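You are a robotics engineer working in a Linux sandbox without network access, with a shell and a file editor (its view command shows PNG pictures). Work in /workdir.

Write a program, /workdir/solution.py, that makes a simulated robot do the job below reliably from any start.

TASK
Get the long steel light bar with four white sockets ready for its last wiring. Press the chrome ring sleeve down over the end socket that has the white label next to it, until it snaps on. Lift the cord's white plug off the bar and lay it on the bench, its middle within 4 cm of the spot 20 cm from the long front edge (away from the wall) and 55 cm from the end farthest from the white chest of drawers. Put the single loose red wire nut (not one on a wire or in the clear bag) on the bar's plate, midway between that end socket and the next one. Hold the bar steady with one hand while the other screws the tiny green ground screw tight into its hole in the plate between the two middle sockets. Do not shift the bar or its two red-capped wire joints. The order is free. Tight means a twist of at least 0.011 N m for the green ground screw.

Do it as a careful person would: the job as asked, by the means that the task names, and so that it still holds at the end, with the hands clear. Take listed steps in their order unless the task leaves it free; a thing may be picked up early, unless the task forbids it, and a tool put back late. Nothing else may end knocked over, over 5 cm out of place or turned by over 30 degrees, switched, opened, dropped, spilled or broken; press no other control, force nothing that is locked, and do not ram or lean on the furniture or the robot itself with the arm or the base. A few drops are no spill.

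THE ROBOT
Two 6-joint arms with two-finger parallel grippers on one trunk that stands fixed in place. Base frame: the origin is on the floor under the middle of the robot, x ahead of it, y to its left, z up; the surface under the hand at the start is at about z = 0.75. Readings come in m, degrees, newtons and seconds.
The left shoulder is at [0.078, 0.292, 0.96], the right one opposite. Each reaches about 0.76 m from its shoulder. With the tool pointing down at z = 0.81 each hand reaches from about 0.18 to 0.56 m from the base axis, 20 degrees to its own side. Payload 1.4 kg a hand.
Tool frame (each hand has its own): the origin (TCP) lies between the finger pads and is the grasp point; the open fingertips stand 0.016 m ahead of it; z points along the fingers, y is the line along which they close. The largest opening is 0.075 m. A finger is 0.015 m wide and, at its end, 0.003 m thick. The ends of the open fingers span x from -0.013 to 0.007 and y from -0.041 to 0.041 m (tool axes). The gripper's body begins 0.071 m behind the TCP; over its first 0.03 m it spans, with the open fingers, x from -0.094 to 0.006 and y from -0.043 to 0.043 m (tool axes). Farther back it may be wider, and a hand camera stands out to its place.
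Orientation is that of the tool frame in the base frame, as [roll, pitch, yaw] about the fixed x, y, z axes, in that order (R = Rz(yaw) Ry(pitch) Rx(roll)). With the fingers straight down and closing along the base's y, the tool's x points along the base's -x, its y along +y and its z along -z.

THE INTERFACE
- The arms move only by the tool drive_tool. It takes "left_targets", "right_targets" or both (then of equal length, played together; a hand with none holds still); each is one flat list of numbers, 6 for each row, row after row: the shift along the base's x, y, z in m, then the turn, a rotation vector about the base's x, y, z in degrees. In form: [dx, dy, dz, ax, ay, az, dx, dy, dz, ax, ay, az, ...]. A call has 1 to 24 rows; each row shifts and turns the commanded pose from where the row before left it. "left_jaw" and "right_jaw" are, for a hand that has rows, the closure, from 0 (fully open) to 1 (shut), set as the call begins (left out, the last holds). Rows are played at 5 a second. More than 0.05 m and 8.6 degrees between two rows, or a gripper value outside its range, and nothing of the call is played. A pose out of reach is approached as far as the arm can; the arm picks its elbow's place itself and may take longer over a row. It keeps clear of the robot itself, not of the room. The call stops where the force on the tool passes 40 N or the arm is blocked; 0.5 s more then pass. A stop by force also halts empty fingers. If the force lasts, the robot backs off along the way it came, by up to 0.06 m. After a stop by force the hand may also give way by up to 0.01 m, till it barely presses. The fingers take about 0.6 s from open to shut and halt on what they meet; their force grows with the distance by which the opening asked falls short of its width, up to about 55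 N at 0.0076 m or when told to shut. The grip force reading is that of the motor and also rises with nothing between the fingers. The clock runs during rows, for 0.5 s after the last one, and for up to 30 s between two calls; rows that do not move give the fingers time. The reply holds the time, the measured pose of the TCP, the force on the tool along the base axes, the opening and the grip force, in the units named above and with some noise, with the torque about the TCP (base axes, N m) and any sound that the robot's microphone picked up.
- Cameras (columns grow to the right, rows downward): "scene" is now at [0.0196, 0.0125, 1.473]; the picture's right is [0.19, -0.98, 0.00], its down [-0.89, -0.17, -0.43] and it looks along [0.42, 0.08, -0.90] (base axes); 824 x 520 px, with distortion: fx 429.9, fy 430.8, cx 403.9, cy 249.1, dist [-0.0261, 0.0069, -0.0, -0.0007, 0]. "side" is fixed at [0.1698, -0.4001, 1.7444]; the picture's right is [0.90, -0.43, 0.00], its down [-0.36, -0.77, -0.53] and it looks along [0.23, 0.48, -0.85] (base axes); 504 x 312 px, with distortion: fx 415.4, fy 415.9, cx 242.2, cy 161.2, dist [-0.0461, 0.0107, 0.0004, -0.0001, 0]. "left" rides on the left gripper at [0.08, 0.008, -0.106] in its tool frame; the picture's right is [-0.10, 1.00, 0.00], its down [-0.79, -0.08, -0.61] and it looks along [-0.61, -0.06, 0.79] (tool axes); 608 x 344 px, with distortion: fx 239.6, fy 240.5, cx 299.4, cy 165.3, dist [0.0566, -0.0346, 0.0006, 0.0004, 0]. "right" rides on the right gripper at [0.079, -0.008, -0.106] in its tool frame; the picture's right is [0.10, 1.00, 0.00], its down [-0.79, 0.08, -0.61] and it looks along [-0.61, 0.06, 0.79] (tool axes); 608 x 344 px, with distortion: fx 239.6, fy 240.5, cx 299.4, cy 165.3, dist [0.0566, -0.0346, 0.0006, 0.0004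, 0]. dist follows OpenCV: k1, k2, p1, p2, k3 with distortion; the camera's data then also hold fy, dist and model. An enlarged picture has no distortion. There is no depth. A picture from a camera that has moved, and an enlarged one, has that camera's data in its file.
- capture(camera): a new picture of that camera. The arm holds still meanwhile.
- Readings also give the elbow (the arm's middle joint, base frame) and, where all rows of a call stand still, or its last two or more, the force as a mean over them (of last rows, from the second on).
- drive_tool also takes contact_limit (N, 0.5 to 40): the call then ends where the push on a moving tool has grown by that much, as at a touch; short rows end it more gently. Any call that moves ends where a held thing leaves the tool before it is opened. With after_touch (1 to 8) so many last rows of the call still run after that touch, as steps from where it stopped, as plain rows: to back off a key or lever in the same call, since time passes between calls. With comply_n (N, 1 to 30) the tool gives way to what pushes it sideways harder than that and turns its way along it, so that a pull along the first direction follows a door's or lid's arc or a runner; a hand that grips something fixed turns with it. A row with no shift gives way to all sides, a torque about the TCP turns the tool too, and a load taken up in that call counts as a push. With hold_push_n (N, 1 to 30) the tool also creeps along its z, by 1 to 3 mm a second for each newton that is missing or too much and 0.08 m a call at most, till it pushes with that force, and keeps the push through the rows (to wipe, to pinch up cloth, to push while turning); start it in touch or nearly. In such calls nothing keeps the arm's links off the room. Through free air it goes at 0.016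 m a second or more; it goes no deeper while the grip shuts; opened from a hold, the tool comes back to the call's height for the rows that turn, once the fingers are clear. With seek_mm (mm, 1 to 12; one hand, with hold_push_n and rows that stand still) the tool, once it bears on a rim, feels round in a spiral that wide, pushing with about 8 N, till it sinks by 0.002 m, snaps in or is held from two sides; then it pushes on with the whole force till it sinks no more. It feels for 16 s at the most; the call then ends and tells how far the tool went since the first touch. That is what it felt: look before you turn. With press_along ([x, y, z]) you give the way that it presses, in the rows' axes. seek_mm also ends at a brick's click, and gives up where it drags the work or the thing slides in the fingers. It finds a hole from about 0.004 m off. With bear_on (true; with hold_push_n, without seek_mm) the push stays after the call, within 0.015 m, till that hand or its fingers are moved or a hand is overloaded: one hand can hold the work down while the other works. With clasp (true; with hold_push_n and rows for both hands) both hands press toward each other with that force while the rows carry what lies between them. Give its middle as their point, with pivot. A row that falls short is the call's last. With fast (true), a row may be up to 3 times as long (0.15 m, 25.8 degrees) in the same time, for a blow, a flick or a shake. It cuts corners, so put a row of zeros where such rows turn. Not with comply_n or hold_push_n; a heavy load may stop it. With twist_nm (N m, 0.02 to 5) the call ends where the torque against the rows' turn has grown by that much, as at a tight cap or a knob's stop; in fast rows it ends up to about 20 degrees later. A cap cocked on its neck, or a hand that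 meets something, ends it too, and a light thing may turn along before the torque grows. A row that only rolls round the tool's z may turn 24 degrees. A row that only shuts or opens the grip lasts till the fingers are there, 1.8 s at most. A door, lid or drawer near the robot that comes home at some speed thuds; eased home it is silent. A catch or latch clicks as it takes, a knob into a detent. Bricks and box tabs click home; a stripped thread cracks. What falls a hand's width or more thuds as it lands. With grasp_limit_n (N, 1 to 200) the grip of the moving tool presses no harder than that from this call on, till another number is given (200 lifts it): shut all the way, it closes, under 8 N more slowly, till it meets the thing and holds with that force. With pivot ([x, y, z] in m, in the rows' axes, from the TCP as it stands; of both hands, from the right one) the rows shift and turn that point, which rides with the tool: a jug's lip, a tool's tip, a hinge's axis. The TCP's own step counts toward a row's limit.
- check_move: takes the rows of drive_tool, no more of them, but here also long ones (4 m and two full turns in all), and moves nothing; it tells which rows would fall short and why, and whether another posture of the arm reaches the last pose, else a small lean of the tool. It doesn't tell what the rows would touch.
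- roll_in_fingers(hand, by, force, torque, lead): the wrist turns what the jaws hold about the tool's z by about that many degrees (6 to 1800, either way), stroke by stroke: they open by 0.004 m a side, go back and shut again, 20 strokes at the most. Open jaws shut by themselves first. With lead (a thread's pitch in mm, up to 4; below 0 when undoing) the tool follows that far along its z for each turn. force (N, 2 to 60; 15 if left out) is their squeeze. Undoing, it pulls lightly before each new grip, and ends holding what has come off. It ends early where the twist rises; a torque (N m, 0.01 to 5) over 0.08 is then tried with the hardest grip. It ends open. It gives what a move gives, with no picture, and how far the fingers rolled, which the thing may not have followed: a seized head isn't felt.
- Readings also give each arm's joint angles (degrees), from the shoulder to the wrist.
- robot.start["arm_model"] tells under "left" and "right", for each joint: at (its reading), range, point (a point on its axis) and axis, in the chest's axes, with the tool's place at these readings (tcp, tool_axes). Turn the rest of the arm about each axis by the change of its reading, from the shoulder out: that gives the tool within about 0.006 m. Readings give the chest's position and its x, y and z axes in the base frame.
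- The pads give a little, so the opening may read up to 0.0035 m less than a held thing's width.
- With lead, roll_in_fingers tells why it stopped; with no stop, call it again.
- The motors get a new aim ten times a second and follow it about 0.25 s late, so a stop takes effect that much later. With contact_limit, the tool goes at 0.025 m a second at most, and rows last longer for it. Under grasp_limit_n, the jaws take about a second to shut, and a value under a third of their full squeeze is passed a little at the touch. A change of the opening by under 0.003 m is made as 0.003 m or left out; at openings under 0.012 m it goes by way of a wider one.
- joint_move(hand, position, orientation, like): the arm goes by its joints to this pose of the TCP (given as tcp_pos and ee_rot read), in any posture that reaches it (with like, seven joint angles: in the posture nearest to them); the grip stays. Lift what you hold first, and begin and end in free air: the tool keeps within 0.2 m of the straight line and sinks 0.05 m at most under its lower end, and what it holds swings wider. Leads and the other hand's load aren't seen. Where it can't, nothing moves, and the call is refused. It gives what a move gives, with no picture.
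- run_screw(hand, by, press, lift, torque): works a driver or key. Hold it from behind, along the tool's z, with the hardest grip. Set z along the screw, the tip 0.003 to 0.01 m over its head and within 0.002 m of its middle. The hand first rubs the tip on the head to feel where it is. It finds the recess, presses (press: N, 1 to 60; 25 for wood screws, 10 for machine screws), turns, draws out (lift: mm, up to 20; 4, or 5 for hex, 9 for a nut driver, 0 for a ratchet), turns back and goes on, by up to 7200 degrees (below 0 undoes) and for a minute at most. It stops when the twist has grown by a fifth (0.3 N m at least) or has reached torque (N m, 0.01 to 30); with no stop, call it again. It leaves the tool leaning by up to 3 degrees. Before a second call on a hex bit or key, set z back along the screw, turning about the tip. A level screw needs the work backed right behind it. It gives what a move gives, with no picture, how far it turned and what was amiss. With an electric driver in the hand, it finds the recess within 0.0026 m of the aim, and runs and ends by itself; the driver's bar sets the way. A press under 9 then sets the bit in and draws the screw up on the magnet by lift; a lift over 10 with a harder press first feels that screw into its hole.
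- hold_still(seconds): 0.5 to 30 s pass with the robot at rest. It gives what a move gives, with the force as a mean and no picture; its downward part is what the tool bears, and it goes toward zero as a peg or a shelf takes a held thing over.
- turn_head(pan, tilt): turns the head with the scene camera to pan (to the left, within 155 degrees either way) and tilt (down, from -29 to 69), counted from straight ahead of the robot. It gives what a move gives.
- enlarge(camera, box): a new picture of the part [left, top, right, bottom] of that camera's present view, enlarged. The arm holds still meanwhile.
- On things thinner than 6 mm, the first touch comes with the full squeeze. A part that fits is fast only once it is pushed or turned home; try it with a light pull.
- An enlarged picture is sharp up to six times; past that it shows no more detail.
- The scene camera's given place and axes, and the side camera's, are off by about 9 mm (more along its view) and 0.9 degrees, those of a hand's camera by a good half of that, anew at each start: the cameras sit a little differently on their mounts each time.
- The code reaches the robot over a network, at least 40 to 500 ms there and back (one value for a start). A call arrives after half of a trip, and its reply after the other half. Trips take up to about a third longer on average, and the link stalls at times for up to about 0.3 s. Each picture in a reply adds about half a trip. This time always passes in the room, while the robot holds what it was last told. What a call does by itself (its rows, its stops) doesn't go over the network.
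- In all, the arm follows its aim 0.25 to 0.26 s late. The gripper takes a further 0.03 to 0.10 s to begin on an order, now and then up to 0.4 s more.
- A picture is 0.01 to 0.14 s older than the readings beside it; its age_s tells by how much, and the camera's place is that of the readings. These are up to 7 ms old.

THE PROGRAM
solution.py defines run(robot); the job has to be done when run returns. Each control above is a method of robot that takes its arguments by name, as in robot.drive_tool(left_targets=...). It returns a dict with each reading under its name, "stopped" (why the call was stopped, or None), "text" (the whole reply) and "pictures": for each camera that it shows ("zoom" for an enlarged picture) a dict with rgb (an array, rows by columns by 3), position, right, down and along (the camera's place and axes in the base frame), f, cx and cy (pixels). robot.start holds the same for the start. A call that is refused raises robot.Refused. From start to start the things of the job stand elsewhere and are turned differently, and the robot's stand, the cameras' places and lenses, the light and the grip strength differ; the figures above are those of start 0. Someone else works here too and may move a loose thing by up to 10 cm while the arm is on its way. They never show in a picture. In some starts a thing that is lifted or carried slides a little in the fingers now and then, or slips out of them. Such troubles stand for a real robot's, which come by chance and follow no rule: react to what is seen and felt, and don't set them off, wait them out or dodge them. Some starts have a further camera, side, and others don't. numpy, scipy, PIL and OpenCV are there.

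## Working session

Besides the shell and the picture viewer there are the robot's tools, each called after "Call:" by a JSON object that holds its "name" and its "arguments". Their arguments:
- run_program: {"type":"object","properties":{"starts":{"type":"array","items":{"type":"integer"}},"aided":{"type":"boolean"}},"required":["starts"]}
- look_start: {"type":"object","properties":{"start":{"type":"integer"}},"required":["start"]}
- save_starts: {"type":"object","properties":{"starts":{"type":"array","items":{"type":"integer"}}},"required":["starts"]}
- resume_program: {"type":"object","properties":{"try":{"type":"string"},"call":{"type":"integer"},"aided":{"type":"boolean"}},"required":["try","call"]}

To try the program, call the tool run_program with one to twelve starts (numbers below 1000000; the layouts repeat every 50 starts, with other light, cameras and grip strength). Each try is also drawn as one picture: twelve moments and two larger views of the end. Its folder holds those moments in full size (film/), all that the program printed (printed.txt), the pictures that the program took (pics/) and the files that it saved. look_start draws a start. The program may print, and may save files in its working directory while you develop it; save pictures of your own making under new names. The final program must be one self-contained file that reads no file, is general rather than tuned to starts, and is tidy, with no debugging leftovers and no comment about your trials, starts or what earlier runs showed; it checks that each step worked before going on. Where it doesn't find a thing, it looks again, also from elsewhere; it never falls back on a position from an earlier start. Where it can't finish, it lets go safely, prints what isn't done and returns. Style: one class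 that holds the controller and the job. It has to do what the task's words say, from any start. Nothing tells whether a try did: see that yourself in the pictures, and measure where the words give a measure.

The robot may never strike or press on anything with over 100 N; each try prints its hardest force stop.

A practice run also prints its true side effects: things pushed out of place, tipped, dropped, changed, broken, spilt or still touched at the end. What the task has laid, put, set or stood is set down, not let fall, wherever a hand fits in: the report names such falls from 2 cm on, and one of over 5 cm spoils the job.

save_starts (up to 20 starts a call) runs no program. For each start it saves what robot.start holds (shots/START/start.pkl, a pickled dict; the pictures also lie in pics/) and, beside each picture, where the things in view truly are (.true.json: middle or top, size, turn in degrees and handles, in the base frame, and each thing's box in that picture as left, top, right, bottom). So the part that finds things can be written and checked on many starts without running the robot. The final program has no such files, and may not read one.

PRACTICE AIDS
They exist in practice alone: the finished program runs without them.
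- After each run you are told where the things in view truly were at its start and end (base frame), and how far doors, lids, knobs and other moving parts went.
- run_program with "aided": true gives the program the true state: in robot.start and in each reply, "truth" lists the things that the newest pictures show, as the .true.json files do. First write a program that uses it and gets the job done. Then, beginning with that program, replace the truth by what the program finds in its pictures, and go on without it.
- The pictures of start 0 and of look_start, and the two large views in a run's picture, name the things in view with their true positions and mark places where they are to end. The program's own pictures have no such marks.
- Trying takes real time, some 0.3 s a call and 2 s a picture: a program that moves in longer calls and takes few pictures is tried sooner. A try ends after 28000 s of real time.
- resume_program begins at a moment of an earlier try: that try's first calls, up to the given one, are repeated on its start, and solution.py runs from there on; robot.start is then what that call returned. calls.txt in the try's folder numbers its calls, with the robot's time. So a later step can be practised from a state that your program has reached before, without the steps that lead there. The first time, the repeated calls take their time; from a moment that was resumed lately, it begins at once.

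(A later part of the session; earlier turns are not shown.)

```bash
cd /workdir; cat solution.py; ls runs/054_start229 | head -50; wc -l job.py
```

```text
import sys; sys.path.insert(0,'/workdir')
from dev import *
def run(robot):
    s=Dev.load(robot,49,178,229); arm=s.left; T=lambda k: say(k,s.calls,s.state(arm),s.T('green ground screw'))
    held=rigid(np.array([2.6,0,13.2])*MM,spin([0,np.radians(25),0])@np.diag([-1.,1,-1]))
    held=s.screw_in_hand(held,level(yaw_of(s.pose(arm)))); T(f'tilt {tilt_of(s.pose(arm)@held):.0f}')
    s.stand_screw(held); T('stood'); s.let_go(arm); T('clear')
    rnd=np.random.default_rng(1)
    for k in range(8):
        try:
            s.approach_screw(); T(f'seen tilt {tilt_of(s.screw.pose):.0f}')
            held=s.pick_screw(); T(f'picked {held[:3,3]*1000}')
            if tilt_of(s.screw.pose)>30: s.stand_screw(held); T('stood')
            else:
                s.withdraw(arm,0.036); s.move(arm,motion(np.r_[0,0,0,rnd.normal(size=3)*[.15,.15,.8]],s.tip(arm))@s.pose(arm)); s.release(arm,0.012); T('DROPPED')
        except Failed as e: T(repr(e)); s.let_go(arm)
calls.txt
d039_screw.jpg
d039_screw.pkl
d040_screw.jpg
d040_screw.pkl
d041_bar.jpg
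d041_bar.pkl
d042_bar.jpg
d042_bar.pkl
d043_speck.jpg
d043_speck.pkl
d044_loc.jpg
d045_speck.jpg
d045_speck.pkl
d046_loc.jpg
d047_speck.jpg
d047_speck.pkl
d048_screw.jpg
d048_screw.pkl
d049_screw.jpg
d049_screw.pkl
d050_screw.jpg
d050_screw.pkl
d051_bar.jpg
d051_bar.pkl
d052_bar.jpg
d052_bar.pkl
d053_speck.jpg
d053_speck.pkl
d054_loc.jpg
d055_speck.jpg
d055_speck.pkl
d056_loc.jpg
d057_speck.jpg
d057_speck.pkl
d058_screw.jpg
d058_screw.pkl
d059_screw.jpg
d059_screw.pkl
d060_screw.jpg
d060_screw.pkl
d061_bar.jpg
d061_bar.pkl
d062_bar.jpg
d062_bar.pkl
d063_speck.jpg
d063_speck.pkl
d064_loc.jpg
d065_speck.jpg
d065_speck.pkl
1563 job.py
```

```bash
cd /workdir; cat job.py | sed -n 1,800p
```

```text
"""Gets the light bar ready for its last wiring: ground screw, chrome sleeve, plug and wire nut."""
from contextlib import suppress
from itertools import product
from types import SimpleNamespace as Record

import cv2
import numpy as np
from scipy.spatial.transform import Rotation

MM = 0.001
UP = np.array([0.0, 0.0, 1.0])
STILL = np.zeros(6)

# The bench, and the plug's spot on it. The chest of drawers stands at its right end.
BENCH = 0.75
CLEAR = BENCH + 0.115
SPOT_FROM_FRONT = 0.20
SPOT_FROM_LEFT_END = 0.55

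# The bar, in its own frame: x along it toward the label, z up from the bench.
SOCKETS = np.array([-217.5, -72.5, 72.5, 217.5]) * MM
SOCKET_TOP = 40.5 * MM
PLATE = 1.5 * MM
GROUND_HOLE = np.array([-24 * MM, -12.7 * MM, PLATE])
LABEL = np.array([179 * MM, -27.65 * MM, PLATE])
FLANGE = np.array([185 * MM, -52.2 * MM, PLATE])
NUT_SPOT = np.array([SOCKETS[2:].mean(), -3 * MM, PLATE])
SLEEVE_SEAT = np.array([SOCKETS[3], 0, 21 * MM])
PAST_THE_LEADS = -27 * MM
STROKE = (120, 58)  # The hand's yaws on the bar between which the fingers clear the socket and the leads.

# The small parts.
SCREW_HEIGHT = 6 * MM
SCREW_HEAD = np.array([0, 0, -1.6]) * MM  # The middle of its head, from its top.
SCREW_JUT = 1.4 * MM  # How far it is to jut out below the fingertips.
SCREW_RESTS = (0, 58, 90, 180)  # The tilts at which it can lie.
SLEEVE_RADIUS = 25 * MM
SLEEVE_HEIGHT = 22 * MM
NUT_RADIUS = 7 * MM
NUT_HEIGHT = 24 * MM
PLUG_MIDDLE = 8.5 * MM

# The gripper, in the tool's frame.
TIP = 16 * MM
PAD_FRONT = 5.5 * MM
SCREW_LEAN = 25
PINCH = np.array([5.4, 0, 16.85]) * MM  # At that lean: on the screw's axis and level with the pads' low corners.
OPEN = 75 * MM
PAD_CORNERS = np.array([[PAD_FRONT, side * OPEN / 2, TIP] for side in (-1, 1)])
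JOINTS = [0, 1, 3, 4, 5, 6]
JOINT_STIFFNESS = np.array([80, 80, 80, 40, 10, 10])


class Failed(Exception):
    """A step can't be finished."""


class Slipped(Failed):
    """A thing isn't in the fingers where it should be."""


# ---------------------------------------------------------------- geometry

def rigid(place=(0, 0, 0), turn=np.eye(3)):
    pose = np.eye(4)
    pose[:3, :3], pose[:3, 3] = turn, place
    return pose


def spin(vector):
    return Rotation.from_rotvec(vector).as_matrix()


def about_z(degrees):
    return spin(np.radians(degrees) * UP)


def rotvec(turn):
    return Rotation.from_matrix(turn).as_rotvec()


def put(pose, points):
    return np.asarray(points, float) @ pose[:3, :3].T + pose[:3, 3]


def heading(vector):
    return np.degrees(np.arctan2(vector[1], vector[0]))


def level(degrees):
    return about_z(degrees)[:, 0]


def tilt_of(pose):
    return np.degrees(np.arctan2(size(pose[:2, 2]), pose[2, 2]))


def wrap(degrees, period=360):
    return (degrees + period / 2) % period - period / 2


def size(vector):
    return float(np.linalg.norm(vector))


def motion(twist, pivot):
    """The rigid motion that turns about the pivot by twist[3:] and shifts by twist[:3]."""
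    turn = spin(twist[3:])
    return rigid(pivot - turn @ pivot + twist[:3], turn)


def tool_at(tip, yaw, lean=0.0, toward=None):
    """The tool's pose with its fingertips at tip, its camera looking to yaw and its fingers leaning."""
    axis = np.cross(level(yaw if toward is None else toward), UP)
    turn = spin(np.radians(lean) * axis) @ about_z(yaw) @ np.diag([-1.0, 1.0, -1.0])
    return rigid(np.asarray(tip) - TIP * turn[:, 2], turn)


def tip_of(pose):
    return put(pose, TIP * UP)


def yaw_of(pose):
    return heading(-pose[:3, 0])


def forward(arm, angles):
    """The tool's pose at these joint angles, and how it shifts and turns with each of them."""
    pose, points, axes = np.eye(4), [], []
    for point, axis, angle in zip(arm.points, arm.axes, angles - arm.zero):
        points.append(put(pose, point))
        axes.append(pose[:3, :3] @ axis)
        pose = pose @ motion(np.r_[0, 0, 0, angle * axis], point)
    pose = pose @ arm.home
    return pose, np.vstack([np.cross(axes, pose[:3, 3] - points).T, np.transpose(axes)])


def difference(goal, pose):
    return np.r_[goal[:3, 3] - pose[:3, 3], rotvec(goal[:3, :3] @ pose[:3, :3].T)]


def inverse(arm, goal, angles):
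    """The joint angles that come nearest to the goal, and by how much they miss it."""
    scale = np.array([1, 1, 1, 0.3, 0.3, 0.3])
    for _ in range(40):
        pose, jacobian = forward(arm, angles)
        miss, jacobian = scale * difference(goal, pose), scale[:, None] * jacobian
        if size(miss) < 1e-6:
            break
        step = np.linalg.solve(jacobian.T @ jacobian + 1e-6 * np.eye(6), jacobian.T @ miss)
        angles = np.clip(angles + step * min(1, 0.3 / np.abs(step).max()), *arm.limits.T)
    return angles, size(miss)


# ---------------------------------------------------------------- pictures

def make_view(picture):
    """A picture without distortion, with its camera's pose (x right, y down, z ahead)."""
    rgb, f, cx, cy = picture["rgb"], picture["f"], picture["cx"], picture["cy"]
    if "dist" in picture:
        lens = np.array([[f, 0, cx], [0, picture.get("fy", f), cy], [0, 0, 1]])
        ideal = np.array([[f, 0, cx], [0, f, cy], [0, 0, 1]])
        maps = cv2.initUndistortRectifyMap(lens, picture["dist"], None, ideal, rgb.shape[1::-1], cv2.CV_32FC1)
        rgb = cv2.remap(rgb, *maps, cv2.INTER_CUBIC, borderMode=cv2.BORDER_REPLICATE)
    axes = Rotation.from_matrix(np.transpose([picture[k] for k in ("right", "down", "along")])).as_matrix()
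    return Record(rgb=rgb, f=f, centre=np.array([cx, cy]), pose=rigid(picture["position"], axes),
                  hidden=np.zeros(rgb.shape[:2], bool))


def project(view, points):
    local = (np.asarray(points) - view.pose[:3, 3]) @ view.pose[:3, :3]
    return view.centre + view.f * local[..., :2] / np.maximum(local[..., 2:], 1e-3)


def rays(view, pixels):
    flat = (np.asarray(pixels, float) - view.centre) / view.f
    return np.concatenate([flat, np.ones_like(flat[..., :1])], -1) @ view.pose[:3, :3].T


def on_level(view, pixels, z):
    ray = rays(view, pixels)
    return view.pose[:3, 3] + ray * (z - view.pose[2, 3]) / np.minimum(ray[..., 2:], -1e-3)


def sample(image, pixels, method=cv2.INTER_LINEAR):
    pixels = pixels.astype(np.float32)
    return np.concatenate([cv2.remap(image, part, None, method)
                           for part in np.array_split(pixels, len(pixels) // 30000 + 1)])


def visible(view, pixels):
    inside = np.all((pixels > 2) & (pixels < np.array(view.hidden.shape[::-1]) - 3), -1)
    column, row = np.where(inside[..., None], pixels, 0).round().astype(int).T
    return inside & ~view.hidden[row, column].T


def gradients(view):
    """The slope of the picture's brightness, or of its tint (if it has one) where that is steeper."""
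    def slope_of(image):
        return np.dstack([cv2.Sobel(image, cv2.CV_32F, 1, 0), cv2.Sobel(image, cv2.CV_32F, 0, 1)]) / 8

    slope = slope_of(cv2.GaussianBlur(np.sqrt(view.rgb.astype(np.float32).mean(2) + 4), (0, 0), 0.8))
    if hasattr(view, "tint"):
        tint = slope_of(view.tint)
        slope = np.where(np.linalg.norm(tint, axis=2, keepdims=True) > np.linalg.norm(slope, axis=2, keepdims=True),
                         tint, slope)
    slope[view.hidden] = 0
    return slope


def doubled(vectors, floor=0.0):
    """Directions with their angle doubled, so that opposite ones agree; short ones fade out."""
    x, y = vectors[..., 0], vectors[..., 1]
    return np.stack([x * x - y * y, 2 * x * y], -1) / (x * x + y * y + floor ** 2 + 1e-12)[..., None]


# An outline is an array with a row for each edge point: its place, its tangent and its weight.

def circle(centre, radius, count, weight=1.0):
    angle = np.linspace(0, 2 * np.pi, count, endpoint=False) + 0.1
    out = np.c_[np.cos(angle), np.sin(angle), 0 * angle]
    return np.c_[centre + radius * out, np.cross(UP, out), np.full(count, weight)]


def polyline(corners, spacing, weight=1.0):
    rows = []
    for a, b in zip(np.array(corners[:-1], float), np.array(corners[1:], float)):
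        count = max(1, round(size(b - a) / spacing))
        rows += [np.r_[a + (b - a) * (k + 0.5) / count, (b - a) / size(b - a), weight] for k in range(count)]
    return np.array(rows)


def placed(outline, pose):
    return np.c_[put(pose, outline[:, :3]), outline[:, 3:6] @ pose[:3, :3].T, outline[:, 6]]


def facing(outline, centre, eye):
    """Which points of a circle lie on the side that is turned to the eye."""
    return ((outline[:, :2] - centre[:2]) * (eye[:2] - outline[:, :2])).sum(1) > 0


def wall_lines(foot, radius, heights, eye, weight):
    """The two outermost lines of an upright cylinder, as seen from the eye."""
    half = np.degrees(np.arccos(min(1, radius / size((eye - foot)[:2]))))
    return [polyline([foot + radius * level(heading(eye - foot) + side * half) + z * UP for z in heights], 5 * MM, weight)
            for side in (-1, 1)]


def bar_outline(pose, view):
    """The edges of the bar that the camera can see."""
    eye, parts = put(np.linalg.inv(pose), view.pose[:3, 3]), []
    for x in SOCKETS:
        top = np.array([x, 0, SOCKET_TOP])
        far, near = circle(top, 17 * MM, 28, 1.5), circle(top, 16.45 * MM, 28)
        parts += [far[~facing(far, top, eye)], near[facing(near, top, eye)], circle(top, 14.75 * MM, 28, 1.5)]
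        parts += wall_lines(top * [1, 1, 0], 17.05 * MM, (8 * MM, 38 * MM), eye, 1.5)
    parts += [circle(GROUND_HOLE, 1.95 * MM, 10), circle([-2.3 * MM, 1.7 * MM, PLATE], 1.45 * MM, 8, 0.7)]
    label = [LABEL + [x * 25.4 * MM, y * 14.25 * MM, 0] for x, y in ((-1, -1), (1, -1), (1, 1), (-1, 1), (-1, -1))]
    parts.append(polyline(label, 5 * MM, 1.5))
    for side in (-1, 1):
        foot = 0 if side * eye[1] > 52 * MM else PLATE
        for y, z, weight in ((52.2 * MM, 8.3 * MM, 0.9), (52 * MM, foot, 0.4)):
            parts.append(polyline([(x * MM, side * y, z) for x in (-241, 241)], 8 * MM, weight))
        parts.append(polyline([(side * 241 * MM, y * MM, PLATE) for y in (-45, 45)], 6.5 * MM))
        for x in (166, 169.7):
            parts.append(polyline([(side * x * MM, y * MM, PLATE) for y in (-8.5, 3.5)], 3 * MM))
    outline = np.vstack(parts)
    for x in SOCKETS:
        sight, socket = eye - outline[:, :3], [x, 0] - outline[:, :2]
        nearest = np.clip((socket * sight[:, :2]).sum(1) / (sight[:, :2] ** 2).sum(1),
                          0, np.maximum((SOCKET_TOP - outline[:, 2]) / sight[:, 2], 0))
        clear = np.linalg.norm(socket - nearest[:, None] * sight[:, :2], axis=1) > 16.5 * MM
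        outline = outline[clear | (outline[:, 2] > SOCKET_TOP - MM)]
    return placed(outline, pose)


def screw_outline(pose, view):
    """The edges of the screw that the camera can see; the pose is that of the middle of its top."""
    eye = put(np.linalg.inv(pose), view.pose[:3, 3])
    corners = np.array([4.355 * level(angle) for angle in range(30, 400, 60)])
    walls = [[2.05 * level(heading(eye) + side) - depth * UP for depth in (3.3, 5.7)] for side in (-90, 90)]
    outline = np.vstack([polyline(corners, 0.6), polyline(corners - 2.46 * UP, 0.6, 0.5),
                         *(polyline([corner, corner - 2.46 * UP], 0.6, 0.5) for corner in corners[1:]),
                         *(circle(-depth * UP, 4.45, 40, 0.7) for depth in (2.46, 3.18)),
                         *(polyline(wall, 0.6, 0.7) for wall in walls), circle(-6 * UP, 2, 20, 0.7)])
    sight = outline[:, None, :3] + np.arange(0.3, 9, 0.3)[:, None] * eye / size(eye)
    depth, radius = -sight[..., 2], np.linalg.norm(sight[..., :2], axis=2)
    head = np.abs(sight @ np.transpose([level(angle) for angle in (0, 60, 120)])).max(2) < 3.75
    solid = np.select([depth < 0, depth < 2.46, depth < 3.18, depth < 6], [False, head, radius < 4.4, radius < 2], False)
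    return placed(outline[~solid.any(1)] * [MM, MM, MM, 1, 1, 1, 1], pose)


def screw_height(pose):
    """How high the screw's top is over the ground that it rests on."""
    return max(depth * pose[2, 2] + radius * size(pose[:2, 2]) for depth, radius in ((6, 2), (3.18, 3.77), (0, 3.77))) * MM


def sleeve_outline(pose, view):
    """The edges of the sleeve; the pose is that of the middle of its lower end."""
    eye, foot = put(np.linalg.inv(pose), view.pose[:3, 3]), np.zeros(3)
    outside, lip = circle(foot, SLEEVE_RADIUS, 60), circle(1.5 * MM * UP, SLEEVE_RADIUS - 2.2 * MM, 60, 0.5)
    rim = [circle(SLEEVE_HEIGHT * UP, SLEEVE_RADIUS - wall, 70, weight) for wall, weight in ((0.8 * MM, 1), (0, 0.7))]
    return placed(np.vstack([*rim, outside[facing(outside, foot, eye)], lip[~facing(lip, foot, eye)]]), pose)


def plug_outline(pose, view):
    """The edges of the plug as it lies flat; the pose is that of its middle, with x toward the prongs."""
    eye, lines = put(np.linalg.inv(pose), view.pose[:3, 3]) / MM, []
    for back, front, half, top in ((-7.8, 7, 10.3, 6.3), (7, 9, 11.4, 7.2), (-24, -8.5, 7.8, 4.8)):
        lines.append([(back, half, top), (front, half, top), (front, -half, top), (back, -half, top)])
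    lines.append([(-24, -7.8, 4.8), (-24, 7.8, 4.8)])
    lines += [[(x, -8.5, 5.6), (x, 8.5, 5.6)] for x in (-18.5, -15.2, -11.9)]
    prongs = [[(13, y, z), (24.5, y, z)] for y in (-6.35, 6.35) for z in (-3.2, 3.2) if z > 0 or abs(eye[1]) > 25]
    return placed(np.vstack([polyline(np.array(line) * MM, 1.5 * MM, 1 + (line in prongs))
                             for line in lines + prongs]), pose)


def nut_hull(pose, view):
    """The pixels round the wire nut; the pose is that of its middle, with z toward its closed end."""
    rims = [circle(z * NUT_HEIGHT / 2 * UP, radius, 16)[:, :3] for z, radius in ((-1, NUT_RADIUS), (1, 4.6 * MM))]
    return cv2.convexHull(project(view, put(pose, np.vstack(rims))).astype(np.float32))[:, 0]


def seen_edges(view, outline):
    """Where the outline's points lie in the picture, their normals there and their pixels per metre."""
    pixels = project(view, outline[:, :3])
    along = project(view, outline[:, :3] + 1e-4 * outline[:, 3:6]) - pixels
    length = np.linalg.norm(along, axis=1) + 1e-9
    return pixels, along[:, ::-1] * [-1, 1] / length[:, None], length * 1e4


def moved_pixels(view, points, twists, pivot):
    """The points' pixels after each of these motions."""
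    turns = (view.pose[:3, :3].T @ spin(twists[:, 3:])).astype(np.float32)
    origins = ((pivot + twists[:, :3] - view.pose[:3, 3]) @ view.pose[:3, :3]).astype(np.float32)
    local = (points - pivot).astype(np.float32) @ turns.transpose(0, 2, 1) + origins[:, None]
    return view.centre.astype(np.float32) + np.float32(view.f) * local[..., :2] / np.maximum(local[..., 2:], 1e-3)


def search(view, slope, outline, pivot, spread, count, random):
    """Anneals a swarm of guesses, in units of the spread, toward the best match of edge directions."""
    pixels, normals, scale = seen_edges(view, outline)
    near = np.flatnonzero(np.all((pixels > -40) & (pixels < np.array(slope.shape[1::-1]) + 40), 1))
    guesses = random.normal(size=(count, spread.shape[1]))
< truncated lines 345-528 >
...None)
    for slope in np.arange(-0.4, 0.41, 0.05):
        pixels = project(view, put(bar, np.dstack([along + x, y + slope * x, np.full_like(x, 4.5 * MM)])))
        across = np.median(sample(bright, pixels), axis=1)
        ridge = np.minimum(across[7:-15], across[15:-7]) - np.maximum(across[:-22], across[22:])
        ridge = np.convolve(ridge, np.ones(3) / 3, "same") * visible(view, pixels)[11:-11].all(1)
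        if ridge.max() > best[0]:
            best = ridge.max(), put(bar, [along, y[11 + ridge.argmax(), 0], PLATE])
    return best[1]


def strongest_line(score, grid, headings):
    """The level line along which a map's score adds up highest: its normal, its offset and that sum."""
    lines = []
    for normal in map(level, headings):
        offsets = (grid @ normal).ravel()
        sums = np.convolve(np.bincount(((offsets - offsets.min()) / (3 * MM)).astype(int), score.ravel()), [1, 2, 1], "same")
        lines.append((normal, offsets.min() + (sums.argmax() + 0.5) * 3 * MM, sums.max() / 4))
    return max(lines, key=lambda line: line[2])


def find_spot(views):
    """The plug's spot, from the white band along the bench's front and from its left end, or None."""
    def brighter(grid, *shifts):
        """By how much the views show each grid point brighter than all its neighbours at these shifts."""
        total = 0
        for view in views:
            grey = view.rgb.astype(np.float32).mean(2) + 4
            here, *beside = (flattened(view, grey, grid + shift) for shift in (0, *shifts))
            lead = np.log(np.maximum(here, 1) / np.maximum(np.max(beside, 0), 1))
            total = total + np.clip(lead - 0.1, 0, 0.4) * np.all(beside, 0)
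        return total

    grid, ahead, left = level_grid((0.15, 0), (0.15, 1.2), 3 * MM, BENCH), level(0), level(90)
    inward, front, band = strongest_line(brighter(grid, 16 * MM * ahead, -16 * MM * ahead), grid, np.arange(-8, 8, 0.2))
    grid = level_grid((front + 0.5, 0.75), (0.22, 0.25), 3 * MM, BENCH)
    leftward, end, step = strongest_line(brighter(grid - 4 * MM * left, 8 * MM * left), grid, [heading(inward) + 90])
    if band < 20 or step < 12:
        return None
    return (front - 6 * MM + SPOT_FROM_FRONT) * inward + (end - SPOT_FROM_LEFT_END) * leftward + BENCH * UP


def find_nuts(view, favour):
    """The red things of a wire nut's size and shape, the likeliest first; an upright fit gets this head start."""
    red, found = tint(view, "red"), []
    for patch in blobs(red > 0.2):
        left, top = np.maximum(patch.min(0).astype(int) - 20, 0)
        mask = np.zeros((np.ptp(patch, axis=0).astype(int) + 41)[::-1], np.uint8)
        cv2.fillConvexPoly(mask, cv2.convexHull((patch - [left, top]).astype(np.int32)), 1)
        aim = np.argwhere(mask).mean(0)[::-1] + [left, top]
        lying = [about_z(yaw) @ spin([0, np.radians(95), 0]) for yaw in range(0, 360, 15)]
        options = []
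        for turn, z in [(np.eye(3), NUT_HEIGHT / 2)] + [(turn, NUT_RADIUS - MM) for turn in lying]:
            pose = rigid(on_level(view, aim, BENCH + z), turn)
            moments = cv2.moments(nut_hull(pose, view))
            shift = aim - np.array([moments["m10"], moments["m01"]]) / max(moments["m00"], 1e-6)
            pose = rigid(on_level(view, aim + shift, BENCH + z), turn)
            model = cv2.fillConvexPoly(0 * mask, (16 * (nut_hull(pose, view) - [left, top])).astype(np.int32), 1, 8, 4)
            options.append(Record(pose=pose, upright=z > NUT_RADIUS, share=(model & mask).sum() / (model | mask).sum()))
        found.append(max(options, key=lambda option: option.share + favour * option.upright))
    return sorted((nut for nut in found if nut.share > 0.5), key=lambda nut: -nut.share)


def find_screw(view, near, reach, _):
    """The rough pose of the top of the green screw, from the greenest speck of its size, or None."""
    green, best = tint(view, "green"), (0, None)
    blue = view.rgb[..., 2] > 1.15 * view.rgb[..., 1]
    for patch in blobs((green > 0.08) & ~blue):
        place = on_level(view, patch.mean(0), BENCH + 4.5 * MM)
        across = np.sqrt(len(patch)) * size(place - view.pose[:3, 3]) / view.f
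        strength = sample(green, patch[None]).max()
        if 3 * MM < across < 13 * MM and size((place - near)[:2]) < reach and strength > best[0]:
            best = strength, rigid(place + 1.5 * MM * UP)
    return best[1]


def fit_screw(view, near, turns, wobble, random):
    """The pose of the screw's top in a close picture, or None. It is turned about like one of these turns."""
    green = tint(view, "green")
    marks = np.argwhere((green > max(0.03, 0.3 * np.percentile(green, 99.5))) & ~view.hidden)[:, ::-1]
    if len(marks) < 30:
        return None
    view.tint = 30 * green
    ray = rays(view, np.median(marks, 0))
    ray /= size(ray)
    middle = view.pose[:3, 3] + ray * (size(near - view.pose[:3, 3]) + MM)
    spread = np.diag([0.8 * MM, 0.8 * MM, 0.8 * MM, wobble, wobble, 0.2])
    spread[:3, :3] += 1.5 * MM * np.outer(ray, ray)
    poses = [rigid(middle - turn @ SCREW_HEAD, turn) for turn in turns]
    best = best_fit(view, screw_outline, poses, spread, random, max(800, 12000 // len(poses)), 1.3)
    if len(poses) > 3:
        best = best_fit(view, screw_outline, [best.pose], spread, random, 3000, 1.3)
    return best.pose if best.share > 0.42 and best.matched > 28 else None


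def pad_corner(view, guess, inward):
    """The pixel of a dark fingertip's inner corner in front of a plain, bright ground, or None."""
    grey = cv2.resize(view.rgb.astype(np.float32).mean(2), None, fx=3, fy=3, interpolation=cv2.INTER_CUBIC)
    column, row = np.meshgrid(np.arange(grey.shape[1]), np.arange(grey.shape[0]))
    window = (np.abs(column - 3 * guess[0]) < 0.33 * view.f) & (np.abs(row - 3 * guess[1]) < 0.33 * view.f)
    dark, bright = np.percentile(grey[window], [1, 60])
    _, labels = cv2.connectedComponents(((grey < (dark + bright) / 2) & window).astype(np.uint8))
    foot = labels[row[window].max()]
    if bright < dark + 40 or not foot.any():
        return None
    finger = labels == np.bincount(foot[foot > 0]).argmax()
    corner = np.argmax(np.where(finger, 0.8 * inward * column - row, -np.inf))
    x, y = column.flat[corner], row.flat[corner]
    ground = (np.hypot(column - x, row - y) < 0.09 * view.f) & (row < y - 0.02 * view.f)
    if not ground.any() or grey[ground].min() < dark + 0.7 * (bright - dark):
        return None
    return (np.array([x, y]) + 0.5) / 3 - 0.5


def gripper_hulls(width):
    """Corner points of the two fingers and of the gripper's body."""
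    finger = np.array([(6, 0, 16), (-8, 0, 16), (6, 4, 16), (-8, 4, 16), (-39, 0, -21), (-59, 0, -47),
                       (6, 9, -15), (6, 18, -32), (6, 24, -64), (6, 0, -64), (-59, 24, -64)]) * MM
    body = np.array([(x, y, z) for x in (-94, 6) for y in (-43, 43) for z in (-68, -80)]) * MM
    return [(finger + [0, width / 2, 0]) * [1, side, 1] for side in (-1, 1)] + [body]


class Job:
    def __init__(self, robot):
        self.robot = robot
        self.now = dict(robot.start)
        self.random = np.random.default_rng(0)
        self.left, self.right = self.model_arm("left"), self.model_arm("right")
        self.bar = self.overview = self.head = self.gaze = self.spot = None
        self.other_nuts = []
        self.plate_error = 0.0
        self.name_things()

    def name_things(self):
        """The loose things, each with the hand that takes it, its finder and its last known pose."""
        self.plug = Record(name="plug", arm=self.left, find=find_plug, zoom=2, pose=None)
        self.screw = Record(name="ground screw", arm=self.left, find=find_screw, zoom=2.5, pose=None)
        self.sleeve = Record(name="sleeve", arm=self.right, find=find_sleeve, zoom=2, pose=None)
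        self.nut = Record(name="wire nut", arm=self.right, find=self.find_nut, zoom=2, pose=None)

    # ------------------------------------------------------------ the arms

    def model_arm(self, name):
        """An arm's kinematics and camera mount. Its errors are six joint offsets and a shift."""
        model = self.now["arm_model"][name]
        chest = rigid(self.now["chest position"], np.transpose(self.now["chest axes"]))
        axes = np.array(model["axis"])[JOINTS] @ chest[:3, :3].T
        home = chest @ rigid(model["tcp"], np.transpose(model["tool_axes"]))
        home[:3, :3] = Rotation.from_matrix(home[:3, :3]).as_matrix()
        whole = make_view(self.now["pictures"][name])
        lens = np.linalg.inv(home) @ whole.pose
        zero = np.radians(model["at"])[JOINTS]
        return Record(name=name, points=put(chest, model["point"])[JOINTS], zero=zero, home=home,
                      axes=axes / np.linalg.norm(axes, axis=1, keepdims=True),
                      limits=np.radians(model["range"])[JOINTS], lens=lens, mount=lens, reading=home,
                      errors=np.zeros(9), seen_at=zero, whole=whole, holds=0.0, calibrated=False,
                      doubt=np.diag(np.r_[np.radians([1.2, 0.8, 0.8, 0.8, 0.8, 3.5]), [0.012, 0.012, 0.008]] ** 2))

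    def call(self, control, **arguments):
        reply = getattr(self.robot, control)(**arguments)
        self.now.update(reply)
        for arm in (self.left, self.right):
            if arm.name + "_tcp_pos" in reply:
                turn = Rotation.from_euler("xyz", reply[arm.name + "_ee_rot"], degrees=True).as_matrix()
                arm.reading = rigid(reply[arm.name + "_tcp_pos"], turn)
        return reply

    def read(self, arm, what):
        return np.array(self.now[f"{arm.name}_{what}"])

    def angles(self, arm):
        """The joint angles as they truly stand."""
        return inverse(arm, arm.reading, np.radians(self.read(arm, "joint angles"))[JOINTS])[0] + arm.errors[:6]

    def pose(self, arm):
        """The tool's true pose."""
        return rigid(arm.errors[6:]) @ forward(arm, self.angles(arm))[0]

    def tip(self, arm):
        return tip_of(self.pose(arm))

    def solve(self, arm, goal):
        """The true joint angles for a true pose, and by how much they miss it."""
        goal = rigid(-arm.errors[6:]) @ goal
        bearing = heading(goal[:3, 3] - arm.points[0])
        roll, sense = np.clip(wrap(heading(-goal[:3, 0]) - bearing), -110, 110), arm.axes[0, 2]
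        return inverse(arm, goal, np.radians([sense * bearing, 45, 90, 45, 90, -sense * roll]))

    def reachable(self, arm, goal):
        """Whether the pose is in reach with the elbow well bent; a straight arm reads its friction as a large force."""
        angles, miss = self.solve(arm, goal)
        read = angles - arm.errors[:6]
        room = np.degrees(np.minimum(read - arm.limits[:, 0], arm.limits[:, 1] - read))
        return miss < 1e-4 and room.min() > 2 and np.degrees(read[2]) > 35

    def as_read(self, arm, goal):
        """What the readings say when the tool truly stands at the goal."""
        angles, _ = self.solve(arm, goal)
        return (forward(arm, angles - arm.errors[:6])[0] @ np.linalg.inv(forward(arm, angles)[0])
                @ rigid(-arm.errors[6:]) @ goal)

    def in_reach(self, arm, pose, height=0.0, least=0):
        """The pose raised by a height and leant about its fingertips, away from the shoulder, till it is in reach."""
        pose = rigid(height * UP) @ pose
        axis = np.cross(level(self.bearing(arm, tip_of(pose))), UP)
        for lean in np.radians(np.arange(least, 45)):
            goal = motion(np.r_[0, 0, 0, lean * axis], tip_of(pose)) @ pose
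            if self.reachable(arm, goal):
                return goal
        raise Failed(f"the {arm.name} hand can't reach {np.round(tip_of(pose), 2)}")

    def least_lean(self, arm, places):
        """The least lean toward the camera's side with which all these fingertip places and yaws are in reach."""
        for lean in range(40):
            if all(self.reachable(arm, tool_at(tip, yaw, lean)) for tip, yaw in places):
                return lean + 1
        raise Failed(f"the {arm.name} hand can't reach {np.round(places[0][0], 2)}")

    def bearing(self, arm, point):
        return heading(point - arm.points[0])

    def play(self, arm, rows, width=None, **options):
        """Plays rows of shifts and turns (m and radians), up to the first stop."""
        rows = np.reshape(rows, (-1, 6)) * [1, 1, 1, *[np.degrees(1)] * 3]
        if width is not None:
            options[arm.name + "_jaw"] = float(np.clip(1 - width / OPEN, 0, 1))
        for first in range(0, len(rows), 24):
            reply = self.call("drive_tool", **{arm.name + "_targets": rows[first:first + 24].ravel().tolist()}, **options)
            if reply["stopped"]:
                break
        if arm.holds and reply["stopped"]:
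            self.call("hold_still", seconds=1)
        if self.read(arm, "width") < 0.55 * arm.holds:
            arm.holds = 0.0
            raise Slipped(f"the {arm.name} hand has lost its hold")
        return reply

    def move(self, arm, *goals, step=0.025, rest=1, **options):
        """Moves in straight lines through true poses."""
        rows, last = [], arm.reading
        for goal in goals:
            aim = self.as_read(arm, goal)
            way = difference(aim, last)
            count = int(np.ceil(max(size(way[:3]) / step, size(way[3:]) / min(0.12, 6 * step), 1)))
            rows, last = rows + [way / count] * count, aim
        return self.play(arm, rows + [STILL] * rest, **options)

    def settle(self, arm, goal, aside=1.0 * MM, height=1.0 * MM, tries=14):
        """Creeps up on a pose against the joints' friction; tells whether the fingertips got there."""
        for left in range(tries, -1, -1):
            miss, turn = tip_of(goal) - self.tip(arm), difference(goal, self.pose(arm))[3:]
            turn = turn * (size(turn) > np.radians(1.5))
            if size(miss[:2]) < aside and abs(miss[2]) < height and not turn.any():
                return True
            count = int(np.clip(size(miss) / (2 * MM), 3, 10))
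            if left and self.play(arm, [0.6 * np.r_[miss, turn] / count] * count + [STILL])["stopped"]:
                raise Failed(f"the {arm.name} hand is held up")
        return False

    def swing(self, arm, goal, **options):
        """Goes through free air by the joints, so that every pose on the way is in reach."""
        start, end = self.angles(arm), self.solve(arm, goal)[0]
        count = int(np.abs(end - start).max() / np.radians(4)) + 1
        poses = [forward(arm, start + (end - start) * k / count - arm.errors[:6])[0] for k in range(count + 1)]
        rows = []
        for before, after in zip(poses, poses[1:]):
            way = difference(after, before)
            parts = int(max(size(way[:3]) / 0.04, size(way[3:]) / 0.14)) + 1
            rows += [way / parts] * parts
        return self.play(arm, rows + [STILL], **options)

    def overhead(self, arm, pose):
        """A pose near this one that clears all on the bench and keeps the wrist away from the lamp at its back."""
```

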